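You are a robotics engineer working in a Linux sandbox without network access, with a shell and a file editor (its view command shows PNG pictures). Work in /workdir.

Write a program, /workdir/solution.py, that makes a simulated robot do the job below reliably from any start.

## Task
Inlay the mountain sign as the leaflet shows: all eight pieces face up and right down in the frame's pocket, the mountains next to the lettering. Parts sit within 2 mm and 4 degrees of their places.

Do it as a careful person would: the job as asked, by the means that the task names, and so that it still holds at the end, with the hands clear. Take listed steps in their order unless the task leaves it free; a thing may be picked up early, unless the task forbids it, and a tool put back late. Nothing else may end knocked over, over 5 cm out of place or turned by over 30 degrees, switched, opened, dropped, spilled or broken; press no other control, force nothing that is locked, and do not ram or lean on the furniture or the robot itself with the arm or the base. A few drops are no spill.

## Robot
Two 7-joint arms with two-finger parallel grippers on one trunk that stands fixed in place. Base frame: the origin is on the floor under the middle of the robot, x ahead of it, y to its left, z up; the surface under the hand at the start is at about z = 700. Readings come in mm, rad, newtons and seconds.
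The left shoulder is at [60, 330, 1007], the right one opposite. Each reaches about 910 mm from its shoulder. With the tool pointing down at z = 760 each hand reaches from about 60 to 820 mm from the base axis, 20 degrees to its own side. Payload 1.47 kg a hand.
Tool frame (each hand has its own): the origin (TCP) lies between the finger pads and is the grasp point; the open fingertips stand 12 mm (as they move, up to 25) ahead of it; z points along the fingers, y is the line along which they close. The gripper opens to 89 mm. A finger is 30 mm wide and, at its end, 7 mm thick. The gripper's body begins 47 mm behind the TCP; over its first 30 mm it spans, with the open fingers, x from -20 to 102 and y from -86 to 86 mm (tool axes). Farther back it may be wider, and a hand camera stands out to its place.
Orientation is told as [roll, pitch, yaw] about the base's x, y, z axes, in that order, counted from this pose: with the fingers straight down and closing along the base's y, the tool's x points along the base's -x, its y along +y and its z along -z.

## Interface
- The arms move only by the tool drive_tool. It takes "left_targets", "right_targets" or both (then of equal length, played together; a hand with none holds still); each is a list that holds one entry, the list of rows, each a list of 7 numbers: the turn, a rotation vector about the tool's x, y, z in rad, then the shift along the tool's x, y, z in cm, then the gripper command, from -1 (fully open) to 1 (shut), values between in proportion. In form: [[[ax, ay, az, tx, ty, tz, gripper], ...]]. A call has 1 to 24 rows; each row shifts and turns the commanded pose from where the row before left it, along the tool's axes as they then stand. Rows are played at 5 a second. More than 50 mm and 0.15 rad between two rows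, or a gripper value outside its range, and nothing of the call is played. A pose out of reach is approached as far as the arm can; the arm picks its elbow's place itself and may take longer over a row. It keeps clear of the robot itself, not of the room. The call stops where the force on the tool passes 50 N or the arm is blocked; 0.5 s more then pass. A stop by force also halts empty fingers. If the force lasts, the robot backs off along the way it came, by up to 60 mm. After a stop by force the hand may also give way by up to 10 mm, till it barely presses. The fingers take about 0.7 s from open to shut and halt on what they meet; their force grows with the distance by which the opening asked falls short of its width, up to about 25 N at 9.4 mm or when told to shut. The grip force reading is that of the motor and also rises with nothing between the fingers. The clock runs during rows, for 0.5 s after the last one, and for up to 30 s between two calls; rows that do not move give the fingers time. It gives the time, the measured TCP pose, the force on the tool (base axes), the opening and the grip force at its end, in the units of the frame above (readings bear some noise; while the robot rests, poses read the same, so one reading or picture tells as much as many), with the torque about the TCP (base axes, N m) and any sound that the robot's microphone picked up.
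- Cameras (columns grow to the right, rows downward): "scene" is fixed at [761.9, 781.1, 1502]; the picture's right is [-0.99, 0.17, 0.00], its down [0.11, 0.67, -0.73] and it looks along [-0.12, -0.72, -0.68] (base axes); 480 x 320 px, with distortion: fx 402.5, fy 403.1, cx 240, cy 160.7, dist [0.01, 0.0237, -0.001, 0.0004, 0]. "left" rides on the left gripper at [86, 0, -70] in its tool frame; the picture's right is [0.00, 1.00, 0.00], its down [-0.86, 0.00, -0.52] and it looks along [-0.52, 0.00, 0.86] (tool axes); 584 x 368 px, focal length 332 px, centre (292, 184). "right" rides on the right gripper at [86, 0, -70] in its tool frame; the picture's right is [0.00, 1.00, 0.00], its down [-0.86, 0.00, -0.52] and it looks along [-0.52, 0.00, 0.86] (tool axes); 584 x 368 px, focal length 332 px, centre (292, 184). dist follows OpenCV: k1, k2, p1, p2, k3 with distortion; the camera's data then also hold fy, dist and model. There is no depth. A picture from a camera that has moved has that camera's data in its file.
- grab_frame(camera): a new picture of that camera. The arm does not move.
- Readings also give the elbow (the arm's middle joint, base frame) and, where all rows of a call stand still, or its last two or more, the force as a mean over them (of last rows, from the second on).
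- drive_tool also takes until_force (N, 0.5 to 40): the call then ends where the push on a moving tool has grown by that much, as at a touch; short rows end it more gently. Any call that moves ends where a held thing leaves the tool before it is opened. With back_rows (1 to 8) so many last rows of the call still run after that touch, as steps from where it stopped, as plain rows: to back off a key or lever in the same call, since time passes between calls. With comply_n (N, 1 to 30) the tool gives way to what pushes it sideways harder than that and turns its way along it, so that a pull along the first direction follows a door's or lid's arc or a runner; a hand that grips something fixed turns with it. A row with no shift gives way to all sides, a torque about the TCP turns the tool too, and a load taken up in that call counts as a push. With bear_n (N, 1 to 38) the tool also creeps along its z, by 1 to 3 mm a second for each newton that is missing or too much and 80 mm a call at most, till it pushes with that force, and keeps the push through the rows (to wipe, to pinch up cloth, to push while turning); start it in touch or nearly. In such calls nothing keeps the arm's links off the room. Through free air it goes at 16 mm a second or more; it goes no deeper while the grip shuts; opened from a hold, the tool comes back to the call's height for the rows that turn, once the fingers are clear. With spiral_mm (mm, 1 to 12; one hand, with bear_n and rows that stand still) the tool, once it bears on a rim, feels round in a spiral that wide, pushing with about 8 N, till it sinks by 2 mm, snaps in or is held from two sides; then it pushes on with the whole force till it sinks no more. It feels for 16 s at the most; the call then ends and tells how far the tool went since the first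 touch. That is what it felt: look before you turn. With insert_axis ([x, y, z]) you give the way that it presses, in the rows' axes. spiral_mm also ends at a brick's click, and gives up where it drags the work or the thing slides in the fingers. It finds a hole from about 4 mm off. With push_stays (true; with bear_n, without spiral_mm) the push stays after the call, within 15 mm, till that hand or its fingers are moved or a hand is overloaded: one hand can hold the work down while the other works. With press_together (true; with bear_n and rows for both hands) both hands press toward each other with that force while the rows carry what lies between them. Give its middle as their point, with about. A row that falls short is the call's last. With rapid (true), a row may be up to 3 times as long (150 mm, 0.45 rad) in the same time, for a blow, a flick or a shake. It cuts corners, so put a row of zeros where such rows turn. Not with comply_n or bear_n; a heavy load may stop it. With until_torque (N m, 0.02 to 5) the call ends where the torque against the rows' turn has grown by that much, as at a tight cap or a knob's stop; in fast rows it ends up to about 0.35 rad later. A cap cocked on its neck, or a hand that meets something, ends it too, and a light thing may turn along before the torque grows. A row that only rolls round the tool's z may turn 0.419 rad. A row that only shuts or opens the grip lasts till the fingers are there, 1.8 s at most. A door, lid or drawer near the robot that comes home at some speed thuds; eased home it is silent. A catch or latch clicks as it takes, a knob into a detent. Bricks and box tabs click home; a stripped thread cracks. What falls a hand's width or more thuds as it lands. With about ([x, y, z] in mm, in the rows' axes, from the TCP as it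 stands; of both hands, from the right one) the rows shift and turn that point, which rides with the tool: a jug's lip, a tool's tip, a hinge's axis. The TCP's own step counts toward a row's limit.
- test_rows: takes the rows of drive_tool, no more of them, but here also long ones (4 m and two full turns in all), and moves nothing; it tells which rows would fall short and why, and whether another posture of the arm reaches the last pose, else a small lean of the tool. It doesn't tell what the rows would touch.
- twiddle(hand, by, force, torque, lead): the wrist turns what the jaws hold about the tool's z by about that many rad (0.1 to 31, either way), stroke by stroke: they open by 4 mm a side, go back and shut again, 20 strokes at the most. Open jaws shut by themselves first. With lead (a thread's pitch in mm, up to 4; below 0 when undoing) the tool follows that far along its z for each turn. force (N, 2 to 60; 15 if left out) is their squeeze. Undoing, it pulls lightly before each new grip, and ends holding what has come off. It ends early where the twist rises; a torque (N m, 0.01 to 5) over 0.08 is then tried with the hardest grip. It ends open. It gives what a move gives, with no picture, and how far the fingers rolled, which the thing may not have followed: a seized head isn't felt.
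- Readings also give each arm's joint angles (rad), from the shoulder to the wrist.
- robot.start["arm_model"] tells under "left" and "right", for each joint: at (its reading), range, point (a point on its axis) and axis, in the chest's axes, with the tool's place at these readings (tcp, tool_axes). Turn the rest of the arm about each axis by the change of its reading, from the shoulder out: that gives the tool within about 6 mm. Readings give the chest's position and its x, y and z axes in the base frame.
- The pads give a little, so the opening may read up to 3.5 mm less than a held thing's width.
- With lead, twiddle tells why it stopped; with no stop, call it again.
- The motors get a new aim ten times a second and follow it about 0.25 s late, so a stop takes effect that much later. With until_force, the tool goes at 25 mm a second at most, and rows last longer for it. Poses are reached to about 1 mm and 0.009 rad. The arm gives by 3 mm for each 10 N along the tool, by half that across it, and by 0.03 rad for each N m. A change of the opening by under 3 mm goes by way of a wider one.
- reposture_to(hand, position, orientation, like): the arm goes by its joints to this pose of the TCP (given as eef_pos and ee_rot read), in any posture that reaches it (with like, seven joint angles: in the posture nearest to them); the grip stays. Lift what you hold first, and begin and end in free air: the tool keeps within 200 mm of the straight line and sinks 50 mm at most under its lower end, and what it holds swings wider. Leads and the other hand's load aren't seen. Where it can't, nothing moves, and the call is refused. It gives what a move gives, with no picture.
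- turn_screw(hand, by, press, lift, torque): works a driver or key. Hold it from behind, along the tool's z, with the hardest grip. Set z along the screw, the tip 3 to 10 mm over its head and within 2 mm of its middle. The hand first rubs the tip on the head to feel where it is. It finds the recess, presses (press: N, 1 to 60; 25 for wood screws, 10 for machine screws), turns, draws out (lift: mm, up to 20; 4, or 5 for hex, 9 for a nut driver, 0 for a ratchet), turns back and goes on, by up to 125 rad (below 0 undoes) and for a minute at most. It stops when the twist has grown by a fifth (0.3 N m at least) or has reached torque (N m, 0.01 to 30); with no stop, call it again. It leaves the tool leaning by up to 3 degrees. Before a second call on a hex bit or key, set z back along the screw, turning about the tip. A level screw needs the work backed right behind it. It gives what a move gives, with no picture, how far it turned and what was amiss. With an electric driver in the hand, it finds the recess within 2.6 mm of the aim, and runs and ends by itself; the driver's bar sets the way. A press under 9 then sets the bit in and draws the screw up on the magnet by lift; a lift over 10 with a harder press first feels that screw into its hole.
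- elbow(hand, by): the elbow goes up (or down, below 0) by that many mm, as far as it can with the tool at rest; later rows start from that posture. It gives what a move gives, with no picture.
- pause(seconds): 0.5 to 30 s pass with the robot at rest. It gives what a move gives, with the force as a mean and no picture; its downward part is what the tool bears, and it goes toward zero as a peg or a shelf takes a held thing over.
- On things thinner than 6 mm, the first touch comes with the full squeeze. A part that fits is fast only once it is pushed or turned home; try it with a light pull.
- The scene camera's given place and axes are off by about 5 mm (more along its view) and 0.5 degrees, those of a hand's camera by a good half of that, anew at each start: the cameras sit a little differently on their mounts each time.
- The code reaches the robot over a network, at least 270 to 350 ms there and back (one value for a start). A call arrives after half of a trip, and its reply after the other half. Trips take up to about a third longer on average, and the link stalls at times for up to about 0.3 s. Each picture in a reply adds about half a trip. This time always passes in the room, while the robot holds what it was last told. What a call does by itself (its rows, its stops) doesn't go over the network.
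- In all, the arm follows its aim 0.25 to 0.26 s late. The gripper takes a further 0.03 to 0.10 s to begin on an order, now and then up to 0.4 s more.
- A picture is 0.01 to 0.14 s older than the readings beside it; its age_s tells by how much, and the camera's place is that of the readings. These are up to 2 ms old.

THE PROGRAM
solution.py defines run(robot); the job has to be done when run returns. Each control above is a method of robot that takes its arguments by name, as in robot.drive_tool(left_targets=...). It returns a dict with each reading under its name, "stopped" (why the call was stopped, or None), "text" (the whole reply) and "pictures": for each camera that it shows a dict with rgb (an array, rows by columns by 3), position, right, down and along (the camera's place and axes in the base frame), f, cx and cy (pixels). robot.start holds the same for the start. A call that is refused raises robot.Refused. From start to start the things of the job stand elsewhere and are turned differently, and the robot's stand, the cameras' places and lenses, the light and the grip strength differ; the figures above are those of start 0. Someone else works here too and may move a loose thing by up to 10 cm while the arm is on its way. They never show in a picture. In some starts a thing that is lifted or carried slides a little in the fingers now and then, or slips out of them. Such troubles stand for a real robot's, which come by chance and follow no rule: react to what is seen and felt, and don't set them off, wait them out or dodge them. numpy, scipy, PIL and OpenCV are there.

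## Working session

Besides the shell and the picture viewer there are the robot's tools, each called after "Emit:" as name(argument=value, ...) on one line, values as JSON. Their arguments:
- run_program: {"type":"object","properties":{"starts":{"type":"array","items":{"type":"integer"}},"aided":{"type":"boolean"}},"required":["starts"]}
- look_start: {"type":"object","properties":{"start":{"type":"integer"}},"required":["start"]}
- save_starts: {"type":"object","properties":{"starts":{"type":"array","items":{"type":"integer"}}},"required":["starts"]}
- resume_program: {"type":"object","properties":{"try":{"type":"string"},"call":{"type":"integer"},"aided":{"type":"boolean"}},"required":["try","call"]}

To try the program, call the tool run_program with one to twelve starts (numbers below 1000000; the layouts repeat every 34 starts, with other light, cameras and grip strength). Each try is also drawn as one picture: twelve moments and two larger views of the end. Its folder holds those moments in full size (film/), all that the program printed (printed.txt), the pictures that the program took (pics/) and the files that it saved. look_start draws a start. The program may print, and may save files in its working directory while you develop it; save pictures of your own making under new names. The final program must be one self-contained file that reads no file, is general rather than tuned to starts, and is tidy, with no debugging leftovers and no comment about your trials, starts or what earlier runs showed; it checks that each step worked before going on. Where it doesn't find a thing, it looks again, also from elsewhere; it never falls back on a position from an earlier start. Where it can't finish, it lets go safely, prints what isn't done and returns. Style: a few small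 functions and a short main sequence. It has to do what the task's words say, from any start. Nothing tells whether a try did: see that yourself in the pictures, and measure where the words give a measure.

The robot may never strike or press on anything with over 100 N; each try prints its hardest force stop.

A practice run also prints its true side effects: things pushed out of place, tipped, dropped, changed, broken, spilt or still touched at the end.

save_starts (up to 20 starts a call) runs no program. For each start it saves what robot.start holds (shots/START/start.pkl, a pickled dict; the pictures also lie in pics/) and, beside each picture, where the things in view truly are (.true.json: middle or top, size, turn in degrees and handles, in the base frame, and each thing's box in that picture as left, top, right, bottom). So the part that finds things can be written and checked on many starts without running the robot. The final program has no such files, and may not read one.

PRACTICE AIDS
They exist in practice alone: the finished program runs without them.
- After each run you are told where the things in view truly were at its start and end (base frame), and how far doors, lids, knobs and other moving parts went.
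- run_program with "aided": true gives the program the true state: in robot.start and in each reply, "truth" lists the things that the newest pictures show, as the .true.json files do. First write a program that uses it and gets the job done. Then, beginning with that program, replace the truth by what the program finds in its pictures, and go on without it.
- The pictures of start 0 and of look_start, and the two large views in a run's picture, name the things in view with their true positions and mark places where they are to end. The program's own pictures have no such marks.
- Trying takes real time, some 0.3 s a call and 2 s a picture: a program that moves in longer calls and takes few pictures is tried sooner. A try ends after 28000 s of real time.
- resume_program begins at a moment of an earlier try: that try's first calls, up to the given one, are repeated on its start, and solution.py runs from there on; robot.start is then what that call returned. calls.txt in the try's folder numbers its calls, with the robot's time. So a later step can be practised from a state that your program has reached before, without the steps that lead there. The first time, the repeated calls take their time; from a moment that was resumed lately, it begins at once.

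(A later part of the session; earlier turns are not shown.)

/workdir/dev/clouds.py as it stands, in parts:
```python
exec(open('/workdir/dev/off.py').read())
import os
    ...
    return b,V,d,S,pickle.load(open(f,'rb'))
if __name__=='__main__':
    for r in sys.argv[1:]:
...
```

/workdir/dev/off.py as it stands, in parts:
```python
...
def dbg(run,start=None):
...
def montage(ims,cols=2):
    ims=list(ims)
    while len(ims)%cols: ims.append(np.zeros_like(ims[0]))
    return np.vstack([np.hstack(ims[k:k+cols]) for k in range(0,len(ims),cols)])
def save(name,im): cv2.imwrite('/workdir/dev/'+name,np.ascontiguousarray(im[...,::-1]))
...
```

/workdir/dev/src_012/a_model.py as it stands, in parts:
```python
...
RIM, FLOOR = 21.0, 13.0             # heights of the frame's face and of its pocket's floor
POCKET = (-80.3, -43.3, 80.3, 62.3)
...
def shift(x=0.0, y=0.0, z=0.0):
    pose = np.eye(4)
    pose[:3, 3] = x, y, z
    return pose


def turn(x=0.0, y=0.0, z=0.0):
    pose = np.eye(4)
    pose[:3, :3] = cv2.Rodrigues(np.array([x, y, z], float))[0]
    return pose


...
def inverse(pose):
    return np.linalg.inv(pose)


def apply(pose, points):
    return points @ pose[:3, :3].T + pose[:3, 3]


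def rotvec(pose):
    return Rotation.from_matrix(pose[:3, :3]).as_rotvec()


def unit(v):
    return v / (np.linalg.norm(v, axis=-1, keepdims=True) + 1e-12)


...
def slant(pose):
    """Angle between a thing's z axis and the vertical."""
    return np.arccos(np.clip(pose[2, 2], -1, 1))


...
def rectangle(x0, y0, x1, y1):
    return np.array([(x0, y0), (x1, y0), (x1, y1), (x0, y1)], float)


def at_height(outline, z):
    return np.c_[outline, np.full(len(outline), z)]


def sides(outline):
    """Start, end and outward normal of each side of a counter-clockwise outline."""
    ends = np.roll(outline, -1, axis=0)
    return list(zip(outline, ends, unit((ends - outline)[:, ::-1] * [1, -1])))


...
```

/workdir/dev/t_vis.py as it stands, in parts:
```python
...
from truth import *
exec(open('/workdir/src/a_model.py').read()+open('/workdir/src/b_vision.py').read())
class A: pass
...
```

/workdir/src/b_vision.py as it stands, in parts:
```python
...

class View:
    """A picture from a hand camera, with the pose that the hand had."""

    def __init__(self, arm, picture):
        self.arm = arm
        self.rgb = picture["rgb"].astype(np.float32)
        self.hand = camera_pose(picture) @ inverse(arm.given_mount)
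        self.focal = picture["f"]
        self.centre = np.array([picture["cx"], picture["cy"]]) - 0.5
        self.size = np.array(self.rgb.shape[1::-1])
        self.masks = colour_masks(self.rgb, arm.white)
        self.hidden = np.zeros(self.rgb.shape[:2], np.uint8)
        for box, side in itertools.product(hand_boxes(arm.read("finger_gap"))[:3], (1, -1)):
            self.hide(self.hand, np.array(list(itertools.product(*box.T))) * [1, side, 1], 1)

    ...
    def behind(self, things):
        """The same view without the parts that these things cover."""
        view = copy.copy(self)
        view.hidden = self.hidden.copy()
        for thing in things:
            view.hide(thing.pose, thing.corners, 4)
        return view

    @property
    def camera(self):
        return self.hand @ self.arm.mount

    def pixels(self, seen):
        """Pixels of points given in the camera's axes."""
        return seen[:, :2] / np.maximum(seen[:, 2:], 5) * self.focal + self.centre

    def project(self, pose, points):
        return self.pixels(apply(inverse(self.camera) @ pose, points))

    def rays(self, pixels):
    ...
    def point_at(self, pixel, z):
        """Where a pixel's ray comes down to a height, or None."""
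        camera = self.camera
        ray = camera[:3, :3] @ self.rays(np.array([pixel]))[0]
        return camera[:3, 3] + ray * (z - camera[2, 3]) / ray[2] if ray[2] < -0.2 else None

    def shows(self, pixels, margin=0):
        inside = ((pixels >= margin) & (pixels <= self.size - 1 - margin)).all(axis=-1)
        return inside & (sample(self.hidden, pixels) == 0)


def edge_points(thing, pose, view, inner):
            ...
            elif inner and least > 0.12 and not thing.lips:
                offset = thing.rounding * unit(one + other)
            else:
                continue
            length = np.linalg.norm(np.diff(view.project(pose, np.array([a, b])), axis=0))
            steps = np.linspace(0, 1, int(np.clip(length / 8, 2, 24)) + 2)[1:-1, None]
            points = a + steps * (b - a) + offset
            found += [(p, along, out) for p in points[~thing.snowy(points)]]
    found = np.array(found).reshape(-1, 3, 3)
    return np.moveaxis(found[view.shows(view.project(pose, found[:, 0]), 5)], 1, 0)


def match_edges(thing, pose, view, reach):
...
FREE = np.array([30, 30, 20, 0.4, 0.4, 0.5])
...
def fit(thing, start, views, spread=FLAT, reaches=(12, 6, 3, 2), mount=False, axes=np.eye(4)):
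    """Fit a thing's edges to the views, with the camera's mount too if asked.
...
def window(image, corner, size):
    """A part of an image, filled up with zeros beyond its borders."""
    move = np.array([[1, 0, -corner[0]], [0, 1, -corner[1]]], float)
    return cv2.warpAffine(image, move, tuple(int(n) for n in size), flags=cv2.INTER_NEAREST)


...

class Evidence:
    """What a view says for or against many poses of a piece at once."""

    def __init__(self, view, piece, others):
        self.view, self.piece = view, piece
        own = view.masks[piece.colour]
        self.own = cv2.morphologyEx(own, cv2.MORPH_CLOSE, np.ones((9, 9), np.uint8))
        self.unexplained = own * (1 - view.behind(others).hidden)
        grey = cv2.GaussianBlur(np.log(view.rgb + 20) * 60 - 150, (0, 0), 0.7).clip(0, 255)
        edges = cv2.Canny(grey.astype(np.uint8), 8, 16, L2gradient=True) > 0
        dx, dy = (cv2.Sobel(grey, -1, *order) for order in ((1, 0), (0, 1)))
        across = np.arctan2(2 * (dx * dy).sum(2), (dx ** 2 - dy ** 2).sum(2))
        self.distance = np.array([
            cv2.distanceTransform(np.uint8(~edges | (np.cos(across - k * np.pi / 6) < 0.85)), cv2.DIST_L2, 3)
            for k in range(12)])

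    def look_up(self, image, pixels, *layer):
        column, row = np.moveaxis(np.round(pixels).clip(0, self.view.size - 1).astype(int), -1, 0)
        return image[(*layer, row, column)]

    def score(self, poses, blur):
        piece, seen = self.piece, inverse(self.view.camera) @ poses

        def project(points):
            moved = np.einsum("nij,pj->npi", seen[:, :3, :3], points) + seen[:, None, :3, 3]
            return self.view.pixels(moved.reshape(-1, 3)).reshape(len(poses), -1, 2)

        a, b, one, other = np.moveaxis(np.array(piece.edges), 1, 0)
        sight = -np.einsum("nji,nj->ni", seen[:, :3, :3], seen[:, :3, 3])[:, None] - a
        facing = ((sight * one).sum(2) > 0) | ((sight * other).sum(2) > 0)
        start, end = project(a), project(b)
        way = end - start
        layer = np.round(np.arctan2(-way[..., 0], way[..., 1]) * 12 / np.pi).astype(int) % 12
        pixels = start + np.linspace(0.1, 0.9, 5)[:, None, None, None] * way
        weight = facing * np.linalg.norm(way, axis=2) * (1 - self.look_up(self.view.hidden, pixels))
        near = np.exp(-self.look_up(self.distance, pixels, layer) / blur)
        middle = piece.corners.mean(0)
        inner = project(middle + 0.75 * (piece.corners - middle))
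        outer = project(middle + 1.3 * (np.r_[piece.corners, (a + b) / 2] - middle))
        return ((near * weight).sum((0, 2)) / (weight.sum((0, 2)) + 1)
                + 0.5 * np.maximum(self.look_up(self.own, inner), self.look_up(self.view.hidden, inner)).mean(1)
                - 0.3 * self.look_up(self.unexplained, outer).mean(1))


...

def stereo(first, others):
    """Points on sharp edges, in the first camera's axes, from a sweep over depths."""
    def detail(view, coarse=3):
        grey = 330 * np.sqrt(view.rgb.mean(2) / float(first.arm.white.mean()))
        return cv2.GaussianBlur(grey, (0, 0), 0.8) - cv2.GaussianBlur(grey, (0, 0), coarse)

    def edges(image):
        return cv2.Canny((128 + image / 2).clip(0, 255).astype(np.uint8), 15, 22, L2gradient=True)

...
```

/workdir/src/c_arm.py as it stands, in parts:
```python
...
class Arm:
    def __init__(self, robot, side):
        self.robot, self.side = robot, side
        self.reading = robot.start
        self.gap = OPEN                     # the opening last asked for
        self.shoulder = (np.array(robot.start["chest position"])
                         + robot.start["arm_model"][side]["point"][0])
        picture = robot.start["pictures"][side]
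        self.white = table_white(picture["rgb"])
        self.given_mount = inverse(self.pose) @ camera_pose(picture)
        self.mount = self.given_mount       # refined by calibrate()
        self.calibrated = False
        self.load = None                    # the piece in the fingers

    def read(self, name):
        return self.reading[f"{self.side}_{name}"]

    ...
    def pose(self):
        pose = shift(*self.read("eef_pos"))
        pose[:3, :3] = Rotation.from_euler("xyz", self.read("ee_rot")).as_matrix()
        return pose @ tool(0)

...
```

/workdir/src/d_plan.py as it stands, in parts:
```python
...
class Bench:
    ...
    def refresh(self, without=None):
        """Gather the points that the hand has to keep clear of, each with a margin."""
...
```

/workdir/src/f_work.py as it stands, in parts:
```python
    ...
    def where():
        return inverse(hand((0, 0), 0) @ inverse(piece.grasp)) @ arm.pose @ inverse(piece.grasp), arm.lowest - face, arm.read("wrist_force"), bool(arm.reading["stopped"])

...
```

View /workdir/dev/a.png

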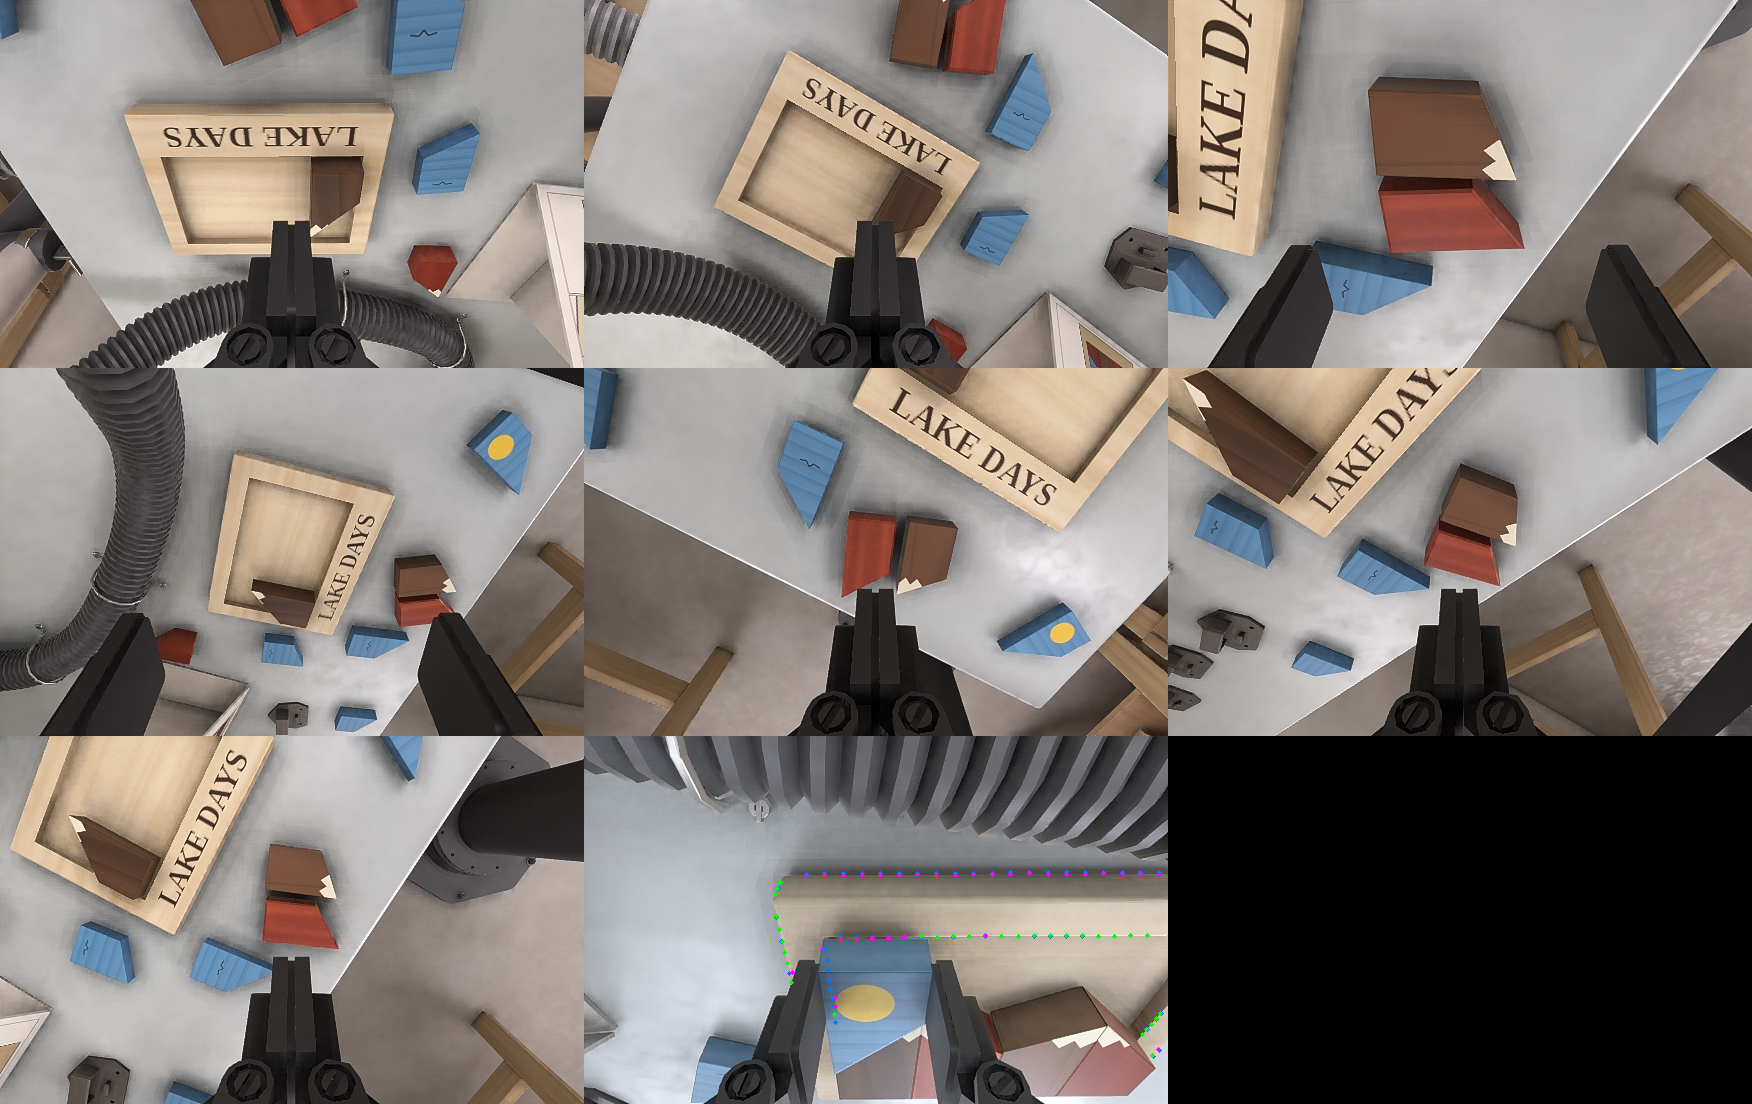

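```bash
cd /workdir; cp -r src dev/src_015; python3 - <<'E'
p='src/b_vision.py'; s=open(p).read()

s=s.replace('''class View:
    """A picture from a hand camera, with the pose that the hand had."""
''','''class Relief:
    """The heights of the table and of flat things on it, drawn a little lean in 1 mm cells."""
    CORNER = np.array([0, -800])

    def __init__(self, things, level):
        self.things = things
        heights = np.full((1600, 1200), level, np.float32)
        for thing in things:
            tops = [(thing.outline, thing.height)] + [(rectangle(*POCKET), FLOOR)] * bool(thing.lips)
            for outline, z in tops if slant(thing.pose) < 0.1 else []:
                top = apply(thing.pose, at_height(outline, z))
                cv2.fillConvexPoly(heights, np.round(top[:, :2] - self.CORNER).astype(np.int32), top[:, 2].min())
        heights = cv2.morphologyEx(heights, cv2.MORPH_CLOSE, np.ones((3, 3), np.uint8))
        self.heights = cv2.erode(heights, np.ones((5, 5), np.uint8))

    def depth(self, points):
        """How far points lie under the surface."""
        x, y = np.moveaxis(np.round(points[..., :2] - self.CORNER).astype(int), -1, 0)
        return self.heights[y.clip(0, 1599), x.clip(0, 1199)] - points[..., 2]

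    def covers(self, points, eye):
        sight = unit(eye - points)
        return np.any([self.depth(points + way * sight) > 1.5 for way in (2, 7, 13, 21, 32)], axis=0)


class View:
    """A picture from a hand camera, with the pose that the hand had."""
''')
s=s.replace('''        self.hidden = np.zeros(self.rgb.shape[:2], np.uint8)
        for box''','''        self.relief = None
        self.hidden = np.zeros(self.rgb.shape[:2], np.uint8)
        for box''')
s=s.replace('''    @property
    def camera(self):
        return self.hand @ self.arm.mount
''','''    def among(self, relief):
        """The same view without the points that lie behind this relief."""
        view = copy.copy(self)
        view.relief = relief
        return view

    @property
    def camera(self):
        return self.hand @ self.arm.mount
''')
s=s.replace('''    found = np.array(found).reshape(-1, 3, 3)
    return np.moveaxis''','''    found = np.array(found).reshape(-1, 3, 3)
    if view.relief:
        found = found[~view.relief.covers(apply(pose, found[:, 0]), view.camera[:3, 3])]
    return np.moveaxis''')

a=s.index('class Evidence:'); b=s.index('def stereo(')
s=s[:a]+'''class Evidence:
    """What a view says for or against many poses of a piece at once."""

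    def __init__(self, view, piece):
        self.view, self.piece = view, piece
        own = view.masks[piece.colour]
        self.own = cv2.morphologyEx(own, cv2.MORPH_CLOSE, np.ones((9, 9), np.uint8))
        alike = [thing for thing in view.relief.things if thing.colour == piece.colour]
        self.unexplained = cv2.morphologyEx(own * (1 - view.behind(alike).hidden), cv2.MORPH_OPEN,
                                            np.ones((3, 3), np.uint8))
        grey = cv2.GaussianBlur(np.log(view.rgb + 20) * 60 - 150, (0, 0), 0.7).clip(0, 255)
        edges = cv2.Canny(grey.astype(np.uint8), 8, 16, L2gradient=True) > 0
        dx, dy = (cv2.Sobel(grey, -1, *order) for order in ((1, 0), (0, 1)))
        across = np.arctan2(2 * (dx * dy).sum(2), (dx ** 2 - dy ** 2).sum(2))
        self.distance = np.array([
            cv2.distanceTransform(np.uint8(~edges | (np.cos(across - k * np.pi / 6) < 0.85)), cv2.DIST_L2, 3)
            for k in range(12)])

    def look_up(self, image, pixels, *layer):
        column, row = np.moveaxis(np.round(pixels).clip(0, self.view.size - 1).astype(int), -1, 0)
        return image[(*layer, row, column)]

    def project(self, points):
        return self.view.project(np.eye(4), points.reshape(-1, 3)).reshape(*points.shape[:-1], 2)

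    def covered(self, points):
        return ((self.look_up(self.view.hidden, self.project(points)) > 0)
                | self.view.relief.covers(points, self.view.camera[:3, 3]))

    def score(self, poses, blur):
        """High where the edges lie on edges, the piece's colour is inside and none is left outside."""
        piece, eye = self.piece, self.view.camera[:3, 3]
        a, b, one, other = np.moveaxis(np.array(piece.edges), 1, 0)
        sight = np.einsum("nji,nj->ni", poses[:, :3, :3], eye - poses[:, :3, 3])[:, None] - a
        facing = ((sight * one).sum(2) > 0) | ((sight * other).sum(2) > 0)
        start, end = apply_each(poses, a), apply_each(poses, b)
        way = self.project(end) - self.project(start)
        layer = np.round(np.arctan2(-way[..., 0], way[..., 1]) * 12 / np.pi).astype(int) % 12
        points = start + np.linspace(0.1, 0.9, 5)[:, None, None, None] * (end - start)
        weight = facing * np.linalg.norm(way, axis=2) * ~self.covered(points) / 5
        near = np.exp(-self.look_up(self.distance, self.project(points), layer) / blur)
        middle = piece.corners.mean(0)
        inner = apply_each(poses, middle + 0.75 * (piece.corners - middle))
        outer = apply_each(poses, middle + 1.3 * (np.r_[piece.corners, (a + b) / 2] - middle))
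        return ((near * weight).sum((0, 2)) / (weight.sum((0, 2)) + 40)
                + 0.5 * np.maximum(self.look_up(self.own, self.project(inner)), self.covered(inner)).mean(1)
                - 0.3 * self.look_up(self.unexplained, self.project(outer)).mean(1))

    def gain(self, pose):
        """The share of the piece's outline that is filled with colour that nothing else explains."""
        hull = np.zeros(self.own.shape, np.uint8)
        corners = np.round(self.view.project(pose, self.piece.corners)).astype(np.int32)
        cv2.fillConvexPoly(hull, cv2.convexHull(corners), 1)
        return (self.unexplained * hull).sum() / max(1, hull.sum())


def locate(piece, views, spot, level, guesses):
    """The pose of a piece that lies anyhow near a spot, and how well it fits the views."""
    random, relief = np.random.default_rng(0), views[0].relief
    evidence, middle = [Evidence(view, piece) for view in views], shift(z=piece.height / 2)
    grid = np.mgrid[-130:130:4, -130:130:4, 8:62:4].reshape(3, -1).T + [*spot, level]
    votes = [np.where(e.view.shows(pixels), 2 * e.look_up(e.own, pixels) + e.look_up(e.unexplained, pixels) - 2, 0)
             for e in evidence for pixels in [e.project(grid)]]
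    grid = grid[(np.sum(votes, axis=0) >= 2) & (relief.depth(grid) < -6)]

    def scattered(count, distance, angles):
        poses = np.tile(np.eye(4), (count, 1, 1))
        poses[:, :3, :3] = Rotation.from_rotvec(random.normal(size=(count, 3)) * angles).as_matrix()
        poses[:, :3, 3] = random.normal(size=(count, 3)) * distance
        return poses

    def scores(poses, blur):
        sunk = relief.depth(apply_each(poses, piece.shell[::5])).max(1)
        return (np.mean([e.score(poses, blur) for e in evidence], axis=0)
                - np.maximum(np.maximum(sunk - blur, -sunk - 3 * blur), 0) / 30)

    def search(tilt):
        poses = scattered(6000, 0, [0, 0, 9]) @ scattered(6000, 2, [0.25, 0.25, 0]) @ tilt(6000)
        poses[:, :3, 3] += random.choice(grid, len(poses))
        poses = poses[np.argsort(-scores(poses @ inverse(middle), 6))[:60]]
        for size in np.geomspace(4, 0.6, 14):
            tried = poses @ scattered(20 * len(poses), size, size / 25).reshape(20, -1, 4, 4)
            tried[0] = poses
            merit = scores(tried.reshape(-1, 4, 4) @ inverse(middle), 1 + size).reshape(20, -1)
            order = np.argsort(-merit.max(0))[:int(0.85 * len(poses)) + 1]
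            poses = tried[merit.argmax(0)[order], order]
        return list(poses[:2] @ inverse(middle))

    upright, over = np.eye(4), turn(x=np.pi)
    standing = np.array([turn(-np.pi / 2 * y, np.pi / 2 * x) for _, _, (x, y) in sides(piece.outline)])
    if len(grid) >= 10:
        for tilt in (lambda n: upright, lambda n: upright, lambda n: over, lambda n: random.choice(standing, n),
                     lambda n: scattered(n, 0, 3)):
            guesses = guesses + search(tilt)
    found = [fit(piece, pose, views, FREE, (4, 3, 2)) for pose in guesses]
    ranked = [(support + scores(pose[None], 1.5)[0] + np.mean([e.gain(pose) for e in evidence]), support, pose) for pose, support in found]
    for r in sorted(ranked, key=lambda r: -r[0])[:4]: log("    rank", *r, np.mean([e.gain(r[2]) for e in evidence]))
    return max(ranked, key=lambda r: r[0], default=(0, 0, None))


'''+s[b:]
open(p,'w').write(s)
p='src/a_model.py'; s=open(p).read()
s=s.replace('''def rotvec(pose):''','''def apply_each(poses, points):
    return points @ poses[:, :3, :3].transpose(0, 2, 1) + poses[:, None, :3, 3]


def rotvec(pose):''')
open(p,'w').write(s)
E
cat > dev/t11.py <<'E'
# replay every locate of some runs
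exec(open('/workdir/dev/off.py').read())
exec(open('/workdir/dev/logpatch.py').read().split("_S=")[0])
import re
def log(*a): print(*map(_fmt,a))
def wire(v,items,s=2):
    im=cv2.resize(v.rgb.astype(np.uint8),None,fx=s,fy=s,interpolation=cv2.INTER_CUBIC)
    for t,pp,c in items:
        for j,(a_,b_,_,_) in enumerate(t.edges):
            q=(v.project(pp,np.array([a_,b_]))+.5)*s-.5
            cv2.line(im,tuple((q[0]*8).astype(int)),tuple((q[1]*8).astype(int)),c if j%3==0 else (0,255,255),1,cv2.LINE_AA,3)
    c=(v.project(items[0][1],items[0][0].corners).mean(0)*s).astype(int)
    return window(im,c-150,(300,300))
def parse(txt):
    m=re.search(r'<(\S+) (\S+) (\S+) yaw (\S+)',txt); x,y,z,a=map(float,m.groups()); return shift(x,y,z)@turn(z=np.radians(a))
def cases(run,only=None):
    b,V,d=dbg(run); th={t.name:t for t in b.pieces}
    for p in b.pieces: p.pose=None
    cur=None
    for line in open(f'/workdir/runs/{run}/printed.txt'):
        m=re.match(r'\[(\d+) \d+s\] (\w+) (.*)',line)
        if not m: continue
        n,kind,rest=int(m[1]),m[2],m[3]
        if kind in('frame','calibrated') and '<' in rest: b.frame.pose=parse(rest[rest.rindex('<'):])
        name=next((k for k in th if rest.startswith(k)),None)
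        if kind=='PLAN': cur=th[name]
        if kind=='found' and not (only and n in only and th[name] is cur): th[name].pose=parse(rest)
        if (kind=='located' and not only) or (only and n in only and kind in('found','located') and th[name] is cur):
            piece=th[name]
            for j,p in enumerate(b.pieces): p.inlaid=j<b.pieces.index(piece)
            b.refresh()
            k=max(k for k,v in enumerate(V) if v.n<=n); views=V[k-2:k+1]
            views[0].arm.mount=d['views'][k]['mount']
            spot=np.mean([v.point_at(v.centre,720) for v in views],axis=0)[:2]
            yield b,piece,views,spot,n,line
if __name__=='__main__':
    ims=[]
    for spec in sys.argv[2:]:
        run,_,only=spec.partition(':')
        for b,piece,views,spot,n,line in cases(run,[int(x) for x in only.split(',')] if only else None):
            print(run,line[:130].strip())
            rel=Relief([t for t in [b.frame,*b.pieces] if t is not piece and t.pose is not None],b.level)
            t=time.time(); sc,sup,pose=locate(piece,[v.among(rel) for v in views],spot,b.level,[b.frame.pose@piece.slot])
            print('  t',round(time.time()-t,1),flush=True)
            ims+=[wire(v,[(piece,pose,(255,255,0))]) for v in views]
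    save(sys.argv[1],montage(ims,6))
E
python3 dev/t11.py a.png 015_start17:344,367,387 015_start2:106,155,178 > /tmp/a.txt 2>&1 & python3 dev/t11.py b.png 015_start22:106,126,372,388 015_start4:197 012_start22 > /tmp/b.txt 2>&1; wait; cat /tmp/a.txt /tmp/b.txt
```

```text
015_start17 [344 651s] located blue sky piece 3 1.00 <679.9 -124.7 731.3 yaw -66.3 tilt -41.8,-11.1> <-32.5 0.1 18.6 yaw 67.1 tilt -41.8,-11.1
    rank 2.22 0.91 <657.7 -150.8 709.6 yaw -133.9 tilt 3.3,-2.0> 0.58
    rank 2.02 0.78 <666.5 -159.2 714.4 yaw 53.8 tilt -3.2,-18.8> 0.54
    rank 1.93 0.74 <664.5 -164.4 719.6 yaw 43.9 tilt -23.7,-26.0> 0.54
    rank 1.91 0.67 <667.7 -161.2 715.1 yaw 54.0 tilt -4.8,-24.4> 0.55
  t 12.2
015_start17 [367 703s] located blue sky piece 3 0.87 <657.1 -148.2 712.9 yaw -132.9 tilt 0.8,-1.4> <-0.6 -1.2 0.2 yaw 0.4 tilt 0.8,-1.4>
    rank 2.07 0.69 <657.3 -147.6 713.0 yaw -133.7 tilt -0.8,-1.8> 0.56
    rank 2.07 0.59 <655.9 -146.9 714.7 yaw -135.3 tilt 2.1,-6.2> 0.56
    rank 2.06 0.69 <657.3 -147.9 712.9 yaw -133.4 tilt -0.3,-1.6> 0.57
    rank 2.06 0.56 <655.9 -145.5 716.4 yaw -134.8 tilt -2.2,-10.3> 0.56
  t 11.6
015_start17 [387 744s] located blue sky piece 3 0.93 <657.5 -147.9 713.1 yaw -133.3 tilt -0.9,-1.3> <-1.1 -1.4 0.5 yaw -0.2 tilt -0.9,-1.3>
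    rank 2.47 0.78 <655.8 -147.2 715.5 yaw -132.4 tilt -0.5,-7.1> 0.67
    rank 2.46 0.78 <655.8 -147.2 715.5 yaw -132.4 tilt -0.4,-7.1> 0.67
    rank 2.45 0.78 <655.8 -147.1 715.5 yaw -132.3 tilt -0.4,-7.3> 0.67
    rank 2.45 0.78 <655.8 -147.1 715.5 yaw -132.3 tilt -0.4,-7.3> 0.67
  t 11.7
015_start2 [106 175s] located brown mountain piece 1 0.94 <580.9 -177.9 713.8 yaw -146.7 tilt -0.6,-0.3> <96.0 4.5 1.5 yaw -11.8 tilt -0.6,-0
    rank 2.63 0.87 <580.7 -177.7 713.9 yaw -146.6 tilt -0.5,-0.5> 0.83
    rank 2.62 0.86 <580.7 -177.8 714.0 yaw -146.4 tilt -0.2,-0.3> 0.83
    rank 2.62 0.86 <580.7 -177.8 714.0 yaw -146.4 tilt -0.2,-0.2> 0.83
    rank 2.62 0.86 <580.7 -177.8 714.0 yaw -146.5 tilt -0.3,-0.3> 0.83
  t 11.8
015_start2 [155 270s] found red mountain piece 2 0.74 <518.7 -17.7 699.3 yaw 67.7 tilt 0.0,0.0>
    rank 2.49 0.79 <519.7 -14.9 722.8 az 71.0 z -0.03,-0.08> 0.90
    rank 2.48 0.79 <519.7 -14.9 722.8 az 71.0 z -0.03,-0.07> 0.90
    rank 2.46 0.77 <519.8 -14.9 722.8 az 70.9 z -0.04,-0.08> 0.89
    rank 2.29 0.61 <520.7 -15.5 724.6 az 70.5 z -0.06,-0.12> 0.85
  t 11.0
015_start2 [178 321s] located red mountain piece 2 0.89 <514.2 -12.9 723.0 az 68.7 z -0.00,0.00> <-9.5 -162.6 10.7 az -156.4 z -0.00,-0.01>
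    rank 2.75 0.91 <514.2 -12.9 723.0 az 68.7 z -0.00,0.00> 0.82
    rank 2.74 0.88 <514.2 -12.9 723.0 az 68.7 z -0.00,0.00> 0.82
    rank 2.74 0.88 <514.2 -12.9 723.0 az 68.7 z -0.00,0.00> 0.82
    rank 2.74 0.88 <514.2 -12.9 723.0 az 68.7 z -0.00,0.01> 0.82
  t 11.7
015_start22 [106 180s] located brown mountain piece 1 0.74 <666.1 -29.1 732.6 az 113.6 z 0.92,0.40> <45.9 21.9 20.3 az -111.0 z -0.93,0.36>
    rank 2.22 0.76 <666.1 -29.1 732.8 az 113.8 z 0.92,0.39> 0.46
    rank 2.21 0.74 <666.1 -29.1 732.7 az 113.7 z 0.92,0.40> 0.47
    rank 2.21 0.74 <666.1 -29.1 732.7 az 113.7 z 0.92,0.40> 0.46
    rank 1.64 0.55 <692.9 -27.0 731.4 az -91.5 z -0.90,-0.38> 0.39
  t 12.7
015_start22 [126 223s] located brown mountain piece 1 0.84 <666.0 -31.1 732.4 az 114.0 z 0.92,0.40> <47.4 23.1 20.1 az -110.7 z -0.93,0.36>
    rank 2.71 0.85 <666.0 -31.1 732.4 az 114.0 z 0.92,0.40> 0.80
    rank 2.71 0.85 <666.0 -31.1 732.4 az 114.0 z 0.92,0.40> 0.80
    rank 2.71 0.85 <666.0 -31.1 732.4 az 114.0 z 0.92,0.40> 0.80
    rank 2.71 0.85 <666.0 -31.1 732.4 az 114.0 z 0.92,0.40> 0.80
  t 11.9
015_start22 [372 702s] located blue sky piece 2 1.00 <696.0 -48.6 717.6 yaw -130.5 tilt -0.4,9.2> <6.0 4.2 5.1 yaw 5.6 tilt -0.4,9.2>
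    rank 2.72 1.00 <696.1 -48.2 717.9 yaw -130.3 tilt -1.3,8.9> 0.75
    rank 2.72 1.00 <696.1 -48.2 717.9 yaw -130.3 tilt -1.3,8.9> 0.75
    rank 2.72 1.00 <696.1 -48.2 717.9 yaw -130.3 tilt -1.3,8.9> 0.75
    rank 2.72 1.00 <696.1 -48.2 717.9 yaw -130.3 tilt -1.3,8.9> 0.75
  t 11.3
015_start22 [388 737s] located blue sky piece 2 0.85 <699.9 -45.3 717.8 yaw -132.1 tilt -0.7,9.5> <0.4 4.4 5.3 yaw 4.0 tilt -0.7,9.5>
    rank 2.51 0.86 <699.9 -44.8 718.2 yaw -131.8 tilt -1.9,8.8> 0.65
    rank 2.51 0.86 <699.9 -44.8 718.2 yaw -131.7 tilt -1.9,8.8> 0.65
    rank 2.45 0.80 <700.0 -44.8 718.2 yaw -131.9 tilt -2.0,9.0> 0.65
    rank 2.45 0.81 <700.0 -44.9 718.2 yaw -131.8 tilt -1.8,9.0> 0.65
  t 12.8
015_start4 [197 341s] located red mountain piece 2 0.91 <618.0 111.7 699.8 yaw -150.7 tilt 1.7,-0.8> <-58.3 -182.6 -12.9 yaw -0.0 tilt 1.7,-0
    rank 2.67 0.89 <618.4 111.7 699.9 yaw -150.5 tilt 0.9,-0.5> 0.78
    rank 2.67 0.89 <618.4 111.7 699.9 yaw -150.5 tilt 0.9,-0.5> 0.78
    rank 2.66 0.89 <618.4 111.7 699.9 yaw -150.5 tilt 0.9,-0.5> 0.78
    rank 2.66 0.89 <618.4 111.7 699.9 yaw -150.5 tilt 0.9,-0.5> 0.78
  t 12.4
012_start22 [105 175s] located brown mountain piece 1 0.76 <642.0 -37.6 729.8 az 103.7 z 0.97,0.25> <68.7 11.2 17.5 az -121.0 z -0.87,0.50>
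    rank 2.16 0.85 <641.3 -38.1 731.9 az 101.3 z 0.97,0.22> 0.42
    rank 2.14 0.83 <641.3 -38.0 731.9 az 101.3 z 0.97,0.22> 0.42
    rank 2.09 0.79 <641.6 -37.3 733.4 az 103.7 z 0.98,0.22> 0.41
    rank 2.08 0.76 <641.3 -38.0 732.0 az 101.6 z 0.97,0.22> 0.41
  t 10.1
012_start22 [117 203s] located brown mountain piece 1 0.82 <641.6 -38.6 732.2 az 103.8 z 0.97,0.23> <69.8 11.3 19.8 az -120.9 z -0.86,0.52>
    rank 2.62 0.82 <641.6 -38.6 732.2 az 103.8 z 0.97,0.23> 0.76
    rank 2.62 0.82 <641.6 -38.6 732.2 az 103.8 z 0.97,0.23> 0.76
    rank 2.62 0.82 <641.6 -38.6 732.2 az 103.8 z 0.97,0.23> 0.76
    rank 2.62 0.82 <641.6 -38.6 732.2 az 103.9 z 0.97,0.23> 0.76
  t 6.9
012_start22 [129 229s] located brown mountain piece 1 0.83 <641.7 -38.4 732.3 az 103.8 z 0.97,0.23> <69.8 11.4 19.9 az -120.9 z -0.85,0.52>
    rank 2.61 0.83 <641.7 -38.4 732.3 az 103.8 z 0.97,0.23> 0.76
    rank 2.61 0.83 <641.7 -38.4 732.3 az 103.8 z 0.97,0.23> 0.76
    rank 2.61 0.83 <641.7 -38.4 732.3 az 103.8 z 0.97,0.23> 0.76
    rank 2.59 0.82 <641.7 -38.4 732.2 az 103.9 z 0.97,0.23> 0.76
  t 5.8
```

```bash
cd /workdir; ls; ls dev runs | head -150; wc -l src/*; cat build.sh; cat src/a_model.py
```

```text
build.sh
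dev
pics
runs
shots
solution.py
src
start0
dev:
a.png
b.png
cl_012_start17.pkl
cl_012_start21.pkl
cl_012_start22.pkl
cl_015_start0.pkl
cl_015_start1.pkl
cl_015_start17.pkl
cl_015_start2.pkl
cl_015_start22.pkl
cl_015_start3.pkl
cl_015_start4.pkl
cl_015_start5.pkl
cloud17.npy
clouds.py
col.py
draw.py
leaf.png
lib0.py
logpatch.py
m.png
m_left_0.png
m_left_1.png
m_left_2.png
m_right_0.png
m_right_1.png
m_right_2.png
m_scene_0.png
m_scene_1.png
m_scene_2.png
main_q.py
main_survey.py
main_x1.py
main_x2.py
meas.py
mont.py
o1.txt
o2.txt
off.py
src_009
src_012
src_015
t10.py
t11.py
t2.py
t3.py
t4.py
t5.py
t6.py
t7.py
t8.py
t9.py
t_vis.py
tab.py
top_009_start0.png
top_009_start17.png
truth.py
world.py

runs:
002_start1
004_start21
005_start21
006_start0
007_start17
008_start0
009_start0
009_start17
009_start21
010_start0
011_start0
012_start0
012_start17
012_start21
012_start22
013_start17
013_start21
014_start17
014_start21
015_start0
015_start1
015_start17
015_start2
015_start22
015_start3
015_start4
015_start5
  161 src/a_model.py
  457 src/b_vision.py
  206 src/c_arm.py
  349 src/d_plan.py
  214 src/e_job.py
  256 src/f_work.py
 1643 total
#!/bin/sh
cd /workdir; cat src/[a-f]_*.py dev/logpatch.py > solution.py; python3 -m pyflakes solution.py 2>/dev/null; python3 -c "import ast;ast.parse(open('/workdir/solution.py').read())"
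"""Inlay the mountain sign: four mountains, then four sky pieces, left to right.

Lengths are in mm, angles in rad, poses are 4 x 4 matrices. A thing's own axes are those
of the finished sign: x along the lettering, y toward the sky, z up from its underside.
"""
import copy
import itertools

import cv2
import numpy as np
from scipy.ndimage import gaussian_filter1d, map_coordinates
from scipy.spatial import cKDTree
from scipy.spatial.transform import Rotation

TABLE = 700.0
RIM, FLOOR = 21.0, 13.0             # heights of the frame's face and of its pocket's floor
POCKET = (-80.3, -43.3, 80.3, 62.3)
RIDGE = (32, 74, 46, 66, 30)        # the skyline over the pocket's lower edge, strip by strip
STRIP, PICTURE, KERF, BEVEL = 40.0, 105.0, 0.15, 0.8


class Trouble(Exception):
    """A step did not work out."""


# ---------------------------------------------------------------- poses and shapes

def shift(x=0.0, y=0.0, z=0.0):
    pose = np.eye(4)
    pose[:3, 3] = x, y, z
    return pose


def turn(x=0.0, y=0.0, z=0.0):
    pose = np.eye(4)
    pose[:3, :3] = cv2.Rodrigues(np.array([x, y, z], float))[0]
    return pose


def twist(six):
    return shift(*six[:3]) @ turn(*six[3:])


def inverse(pose):
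    return np.linalg.inv(pose)


def apply(pose, points):
    return points @ pose[:3, :3].T + pose[:3, 3]


def apply_each(poses, points):
    return points @ poses[:, :3, :3].transpose(0, 2, 1) + poses[:, None, :3, 3]


def rotvec(pose):
    return Rotation.from_matrix(pose[:3, :3]).as_rotvec()


def unit(v):
    return v / (np.linalg.norm(v, axis=-1, keepdims=True) + 1e-12)


def heading(pose):
    return np.arctan2(pose[1, 0], pose[0, 0])


def slant(pose):
    """Angle between a thing's z axis and the vertical."""
    return np.arccos(np.clip(pose[2, 2], -1, 1))


def apart(a, b):
    """Distance and angle between two poses."""
    between = inverse(a) @ b
    return np.linalg.norm(between[:3, 3]), np.linalg.norm(rotvec(between))


def rectangle(x0, y0, x1, y1):
    return np.array([(x0, y0), (x1, y0), (x1, y1), (x0, y1)], float)


def at_height(outline, z):
    return np.c_[outline, np.full(len(outline), z)]


def sides(outline):
    """Start, end and outward normal of each side of a counter-clockwise outline."""
    ends = np.roll(outline, -1, axis=0)
    return list(zip(outline, ends, unit((ends - outline)[:, ::-1] * [1, -1])))


def inset(outline, by):
    normals = np.array([n for _, _, n in sides(outline)])
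    before = np.roll(normals, 1, axis=0)
    return outline - by * (normals + before) / (1 + (normals * before).sum(1))[:, None]


class Thing:
    """An upright prism of one colour, with the pose at which it was last seen."""

    def __init__(self, name, colour, outline, height, rounding):
        self.name, self.colour, self.outline, self.height = name, colour, outline, height
        self.rounding = rounding
        self.corners = np.r_[at_height(outline, 0), at_height(outline, height)]
        self.pose = None
        self.edges = []                     # start, end and the normals of the two faces
        core, up = sides(inset(outline, rounding)), np.array([0, 0, 1.0])
        for (a, b, n), (_, _, before) in zip(core, core[-1:] + core[:-1]):
            low, high = at_height([a, b], rounding), at_height([a, b], height - rounding)
            n, before = np.r_[n, 0], np.r_[before, 0]
            self.edges += [(*high, up, n), (*low, -up, n), (low[0], high[0], before, n)]
        self.lips = []                      # the sharp edges round a pocket
        self.peak = None                    # the corner under a snow cap
        xs, ys = (np.arange(lo + 2, hi, 4.0) for lo, hi in zip(outline.min(0), outline.max(0)))
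        grid = np.array([p for p in itertools.product(xs, ys)
                         if all((p - a) @ n < 0 for a, _, n in sides(outline))])
        rim = np.concatenate([np.linspace(a, b, int(np.linalg.norm(b - a) / 3))
                              for a, b, _ in sides(outline)])
        self.face = at_height(grid, height)
        self.skin = np.concatenate([self.face] + [at_height(rim, z)
                                                  for z in np.arange(height, 0, -7)])

    def snowy(self, points):
        if self.peak is None:
            return np.zeros(len(points), bool)
        return (np.linalg.norm(points - self.peak, axis=1) < 20) & (points[:, 2] > self.height - 1)


class Frame(Thing):
    def __init__(self):
        super().__init__("frame", "maple", rectangle(-98, -80, 98, 80), RIM, rounding=2.0)
        up = np.array([0, 0, 1.0])
        self.lips = [(*at_height([a, b], RIM), up, -np.r_[n, 0])
                     for a, b, n in sides(rectangle(*POCKET))]
        sunken = ((self.skin[:, :2] > POCKET[:2]) & (self.skin[:, :2] < POCKET[2:])).all(axis=1)
        self.skin[sunken, 2] = FLOOR


class Piece(Thing):
    def __init__(self, strip, sky):
        left, right = RIDGE[strip:strip + 2]
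        if sky:
            shape = [(0, left), (STRIP, right), (STRIP, PICTURE), (0, PICTURE)]
        else:
            shape = [(0, 0), (STRIP, 0), (STRIP, right), (0, left)]
        shape = inset(np.array(shape, float), KERF) + [strip * STRIP - 80, -43]
        moments = cv2.moments(shape.astype(np.float32))
        middle = np.array([moments["m10"], moments["m01"]]) / moments["m00"]
        colour = "blue" if sky else ("brown", "red")[strip % 2]
        name = f"{colour} {'sky' if sky else 'mountain'} piece {strip + 1}"
        super().__init__(name, colour, shape - middle, 18.0 if sky else 24.0, BEVEL)
        self.strip, self.sky = strip, sky
        self.slot = shift(*middle, FLOOR)   # its place in the frame
        if not sky:
            self.peak = np.r_[max(self.outline, key=lambda p: p[1]), self.height]
        self.shell = np.r_[self.skin, self.face * [1, 1, 0]][::2]
        self.grasp = None                   # the tool's pose in its axes while it is held
        self.pressed = self.inlaid = False
```

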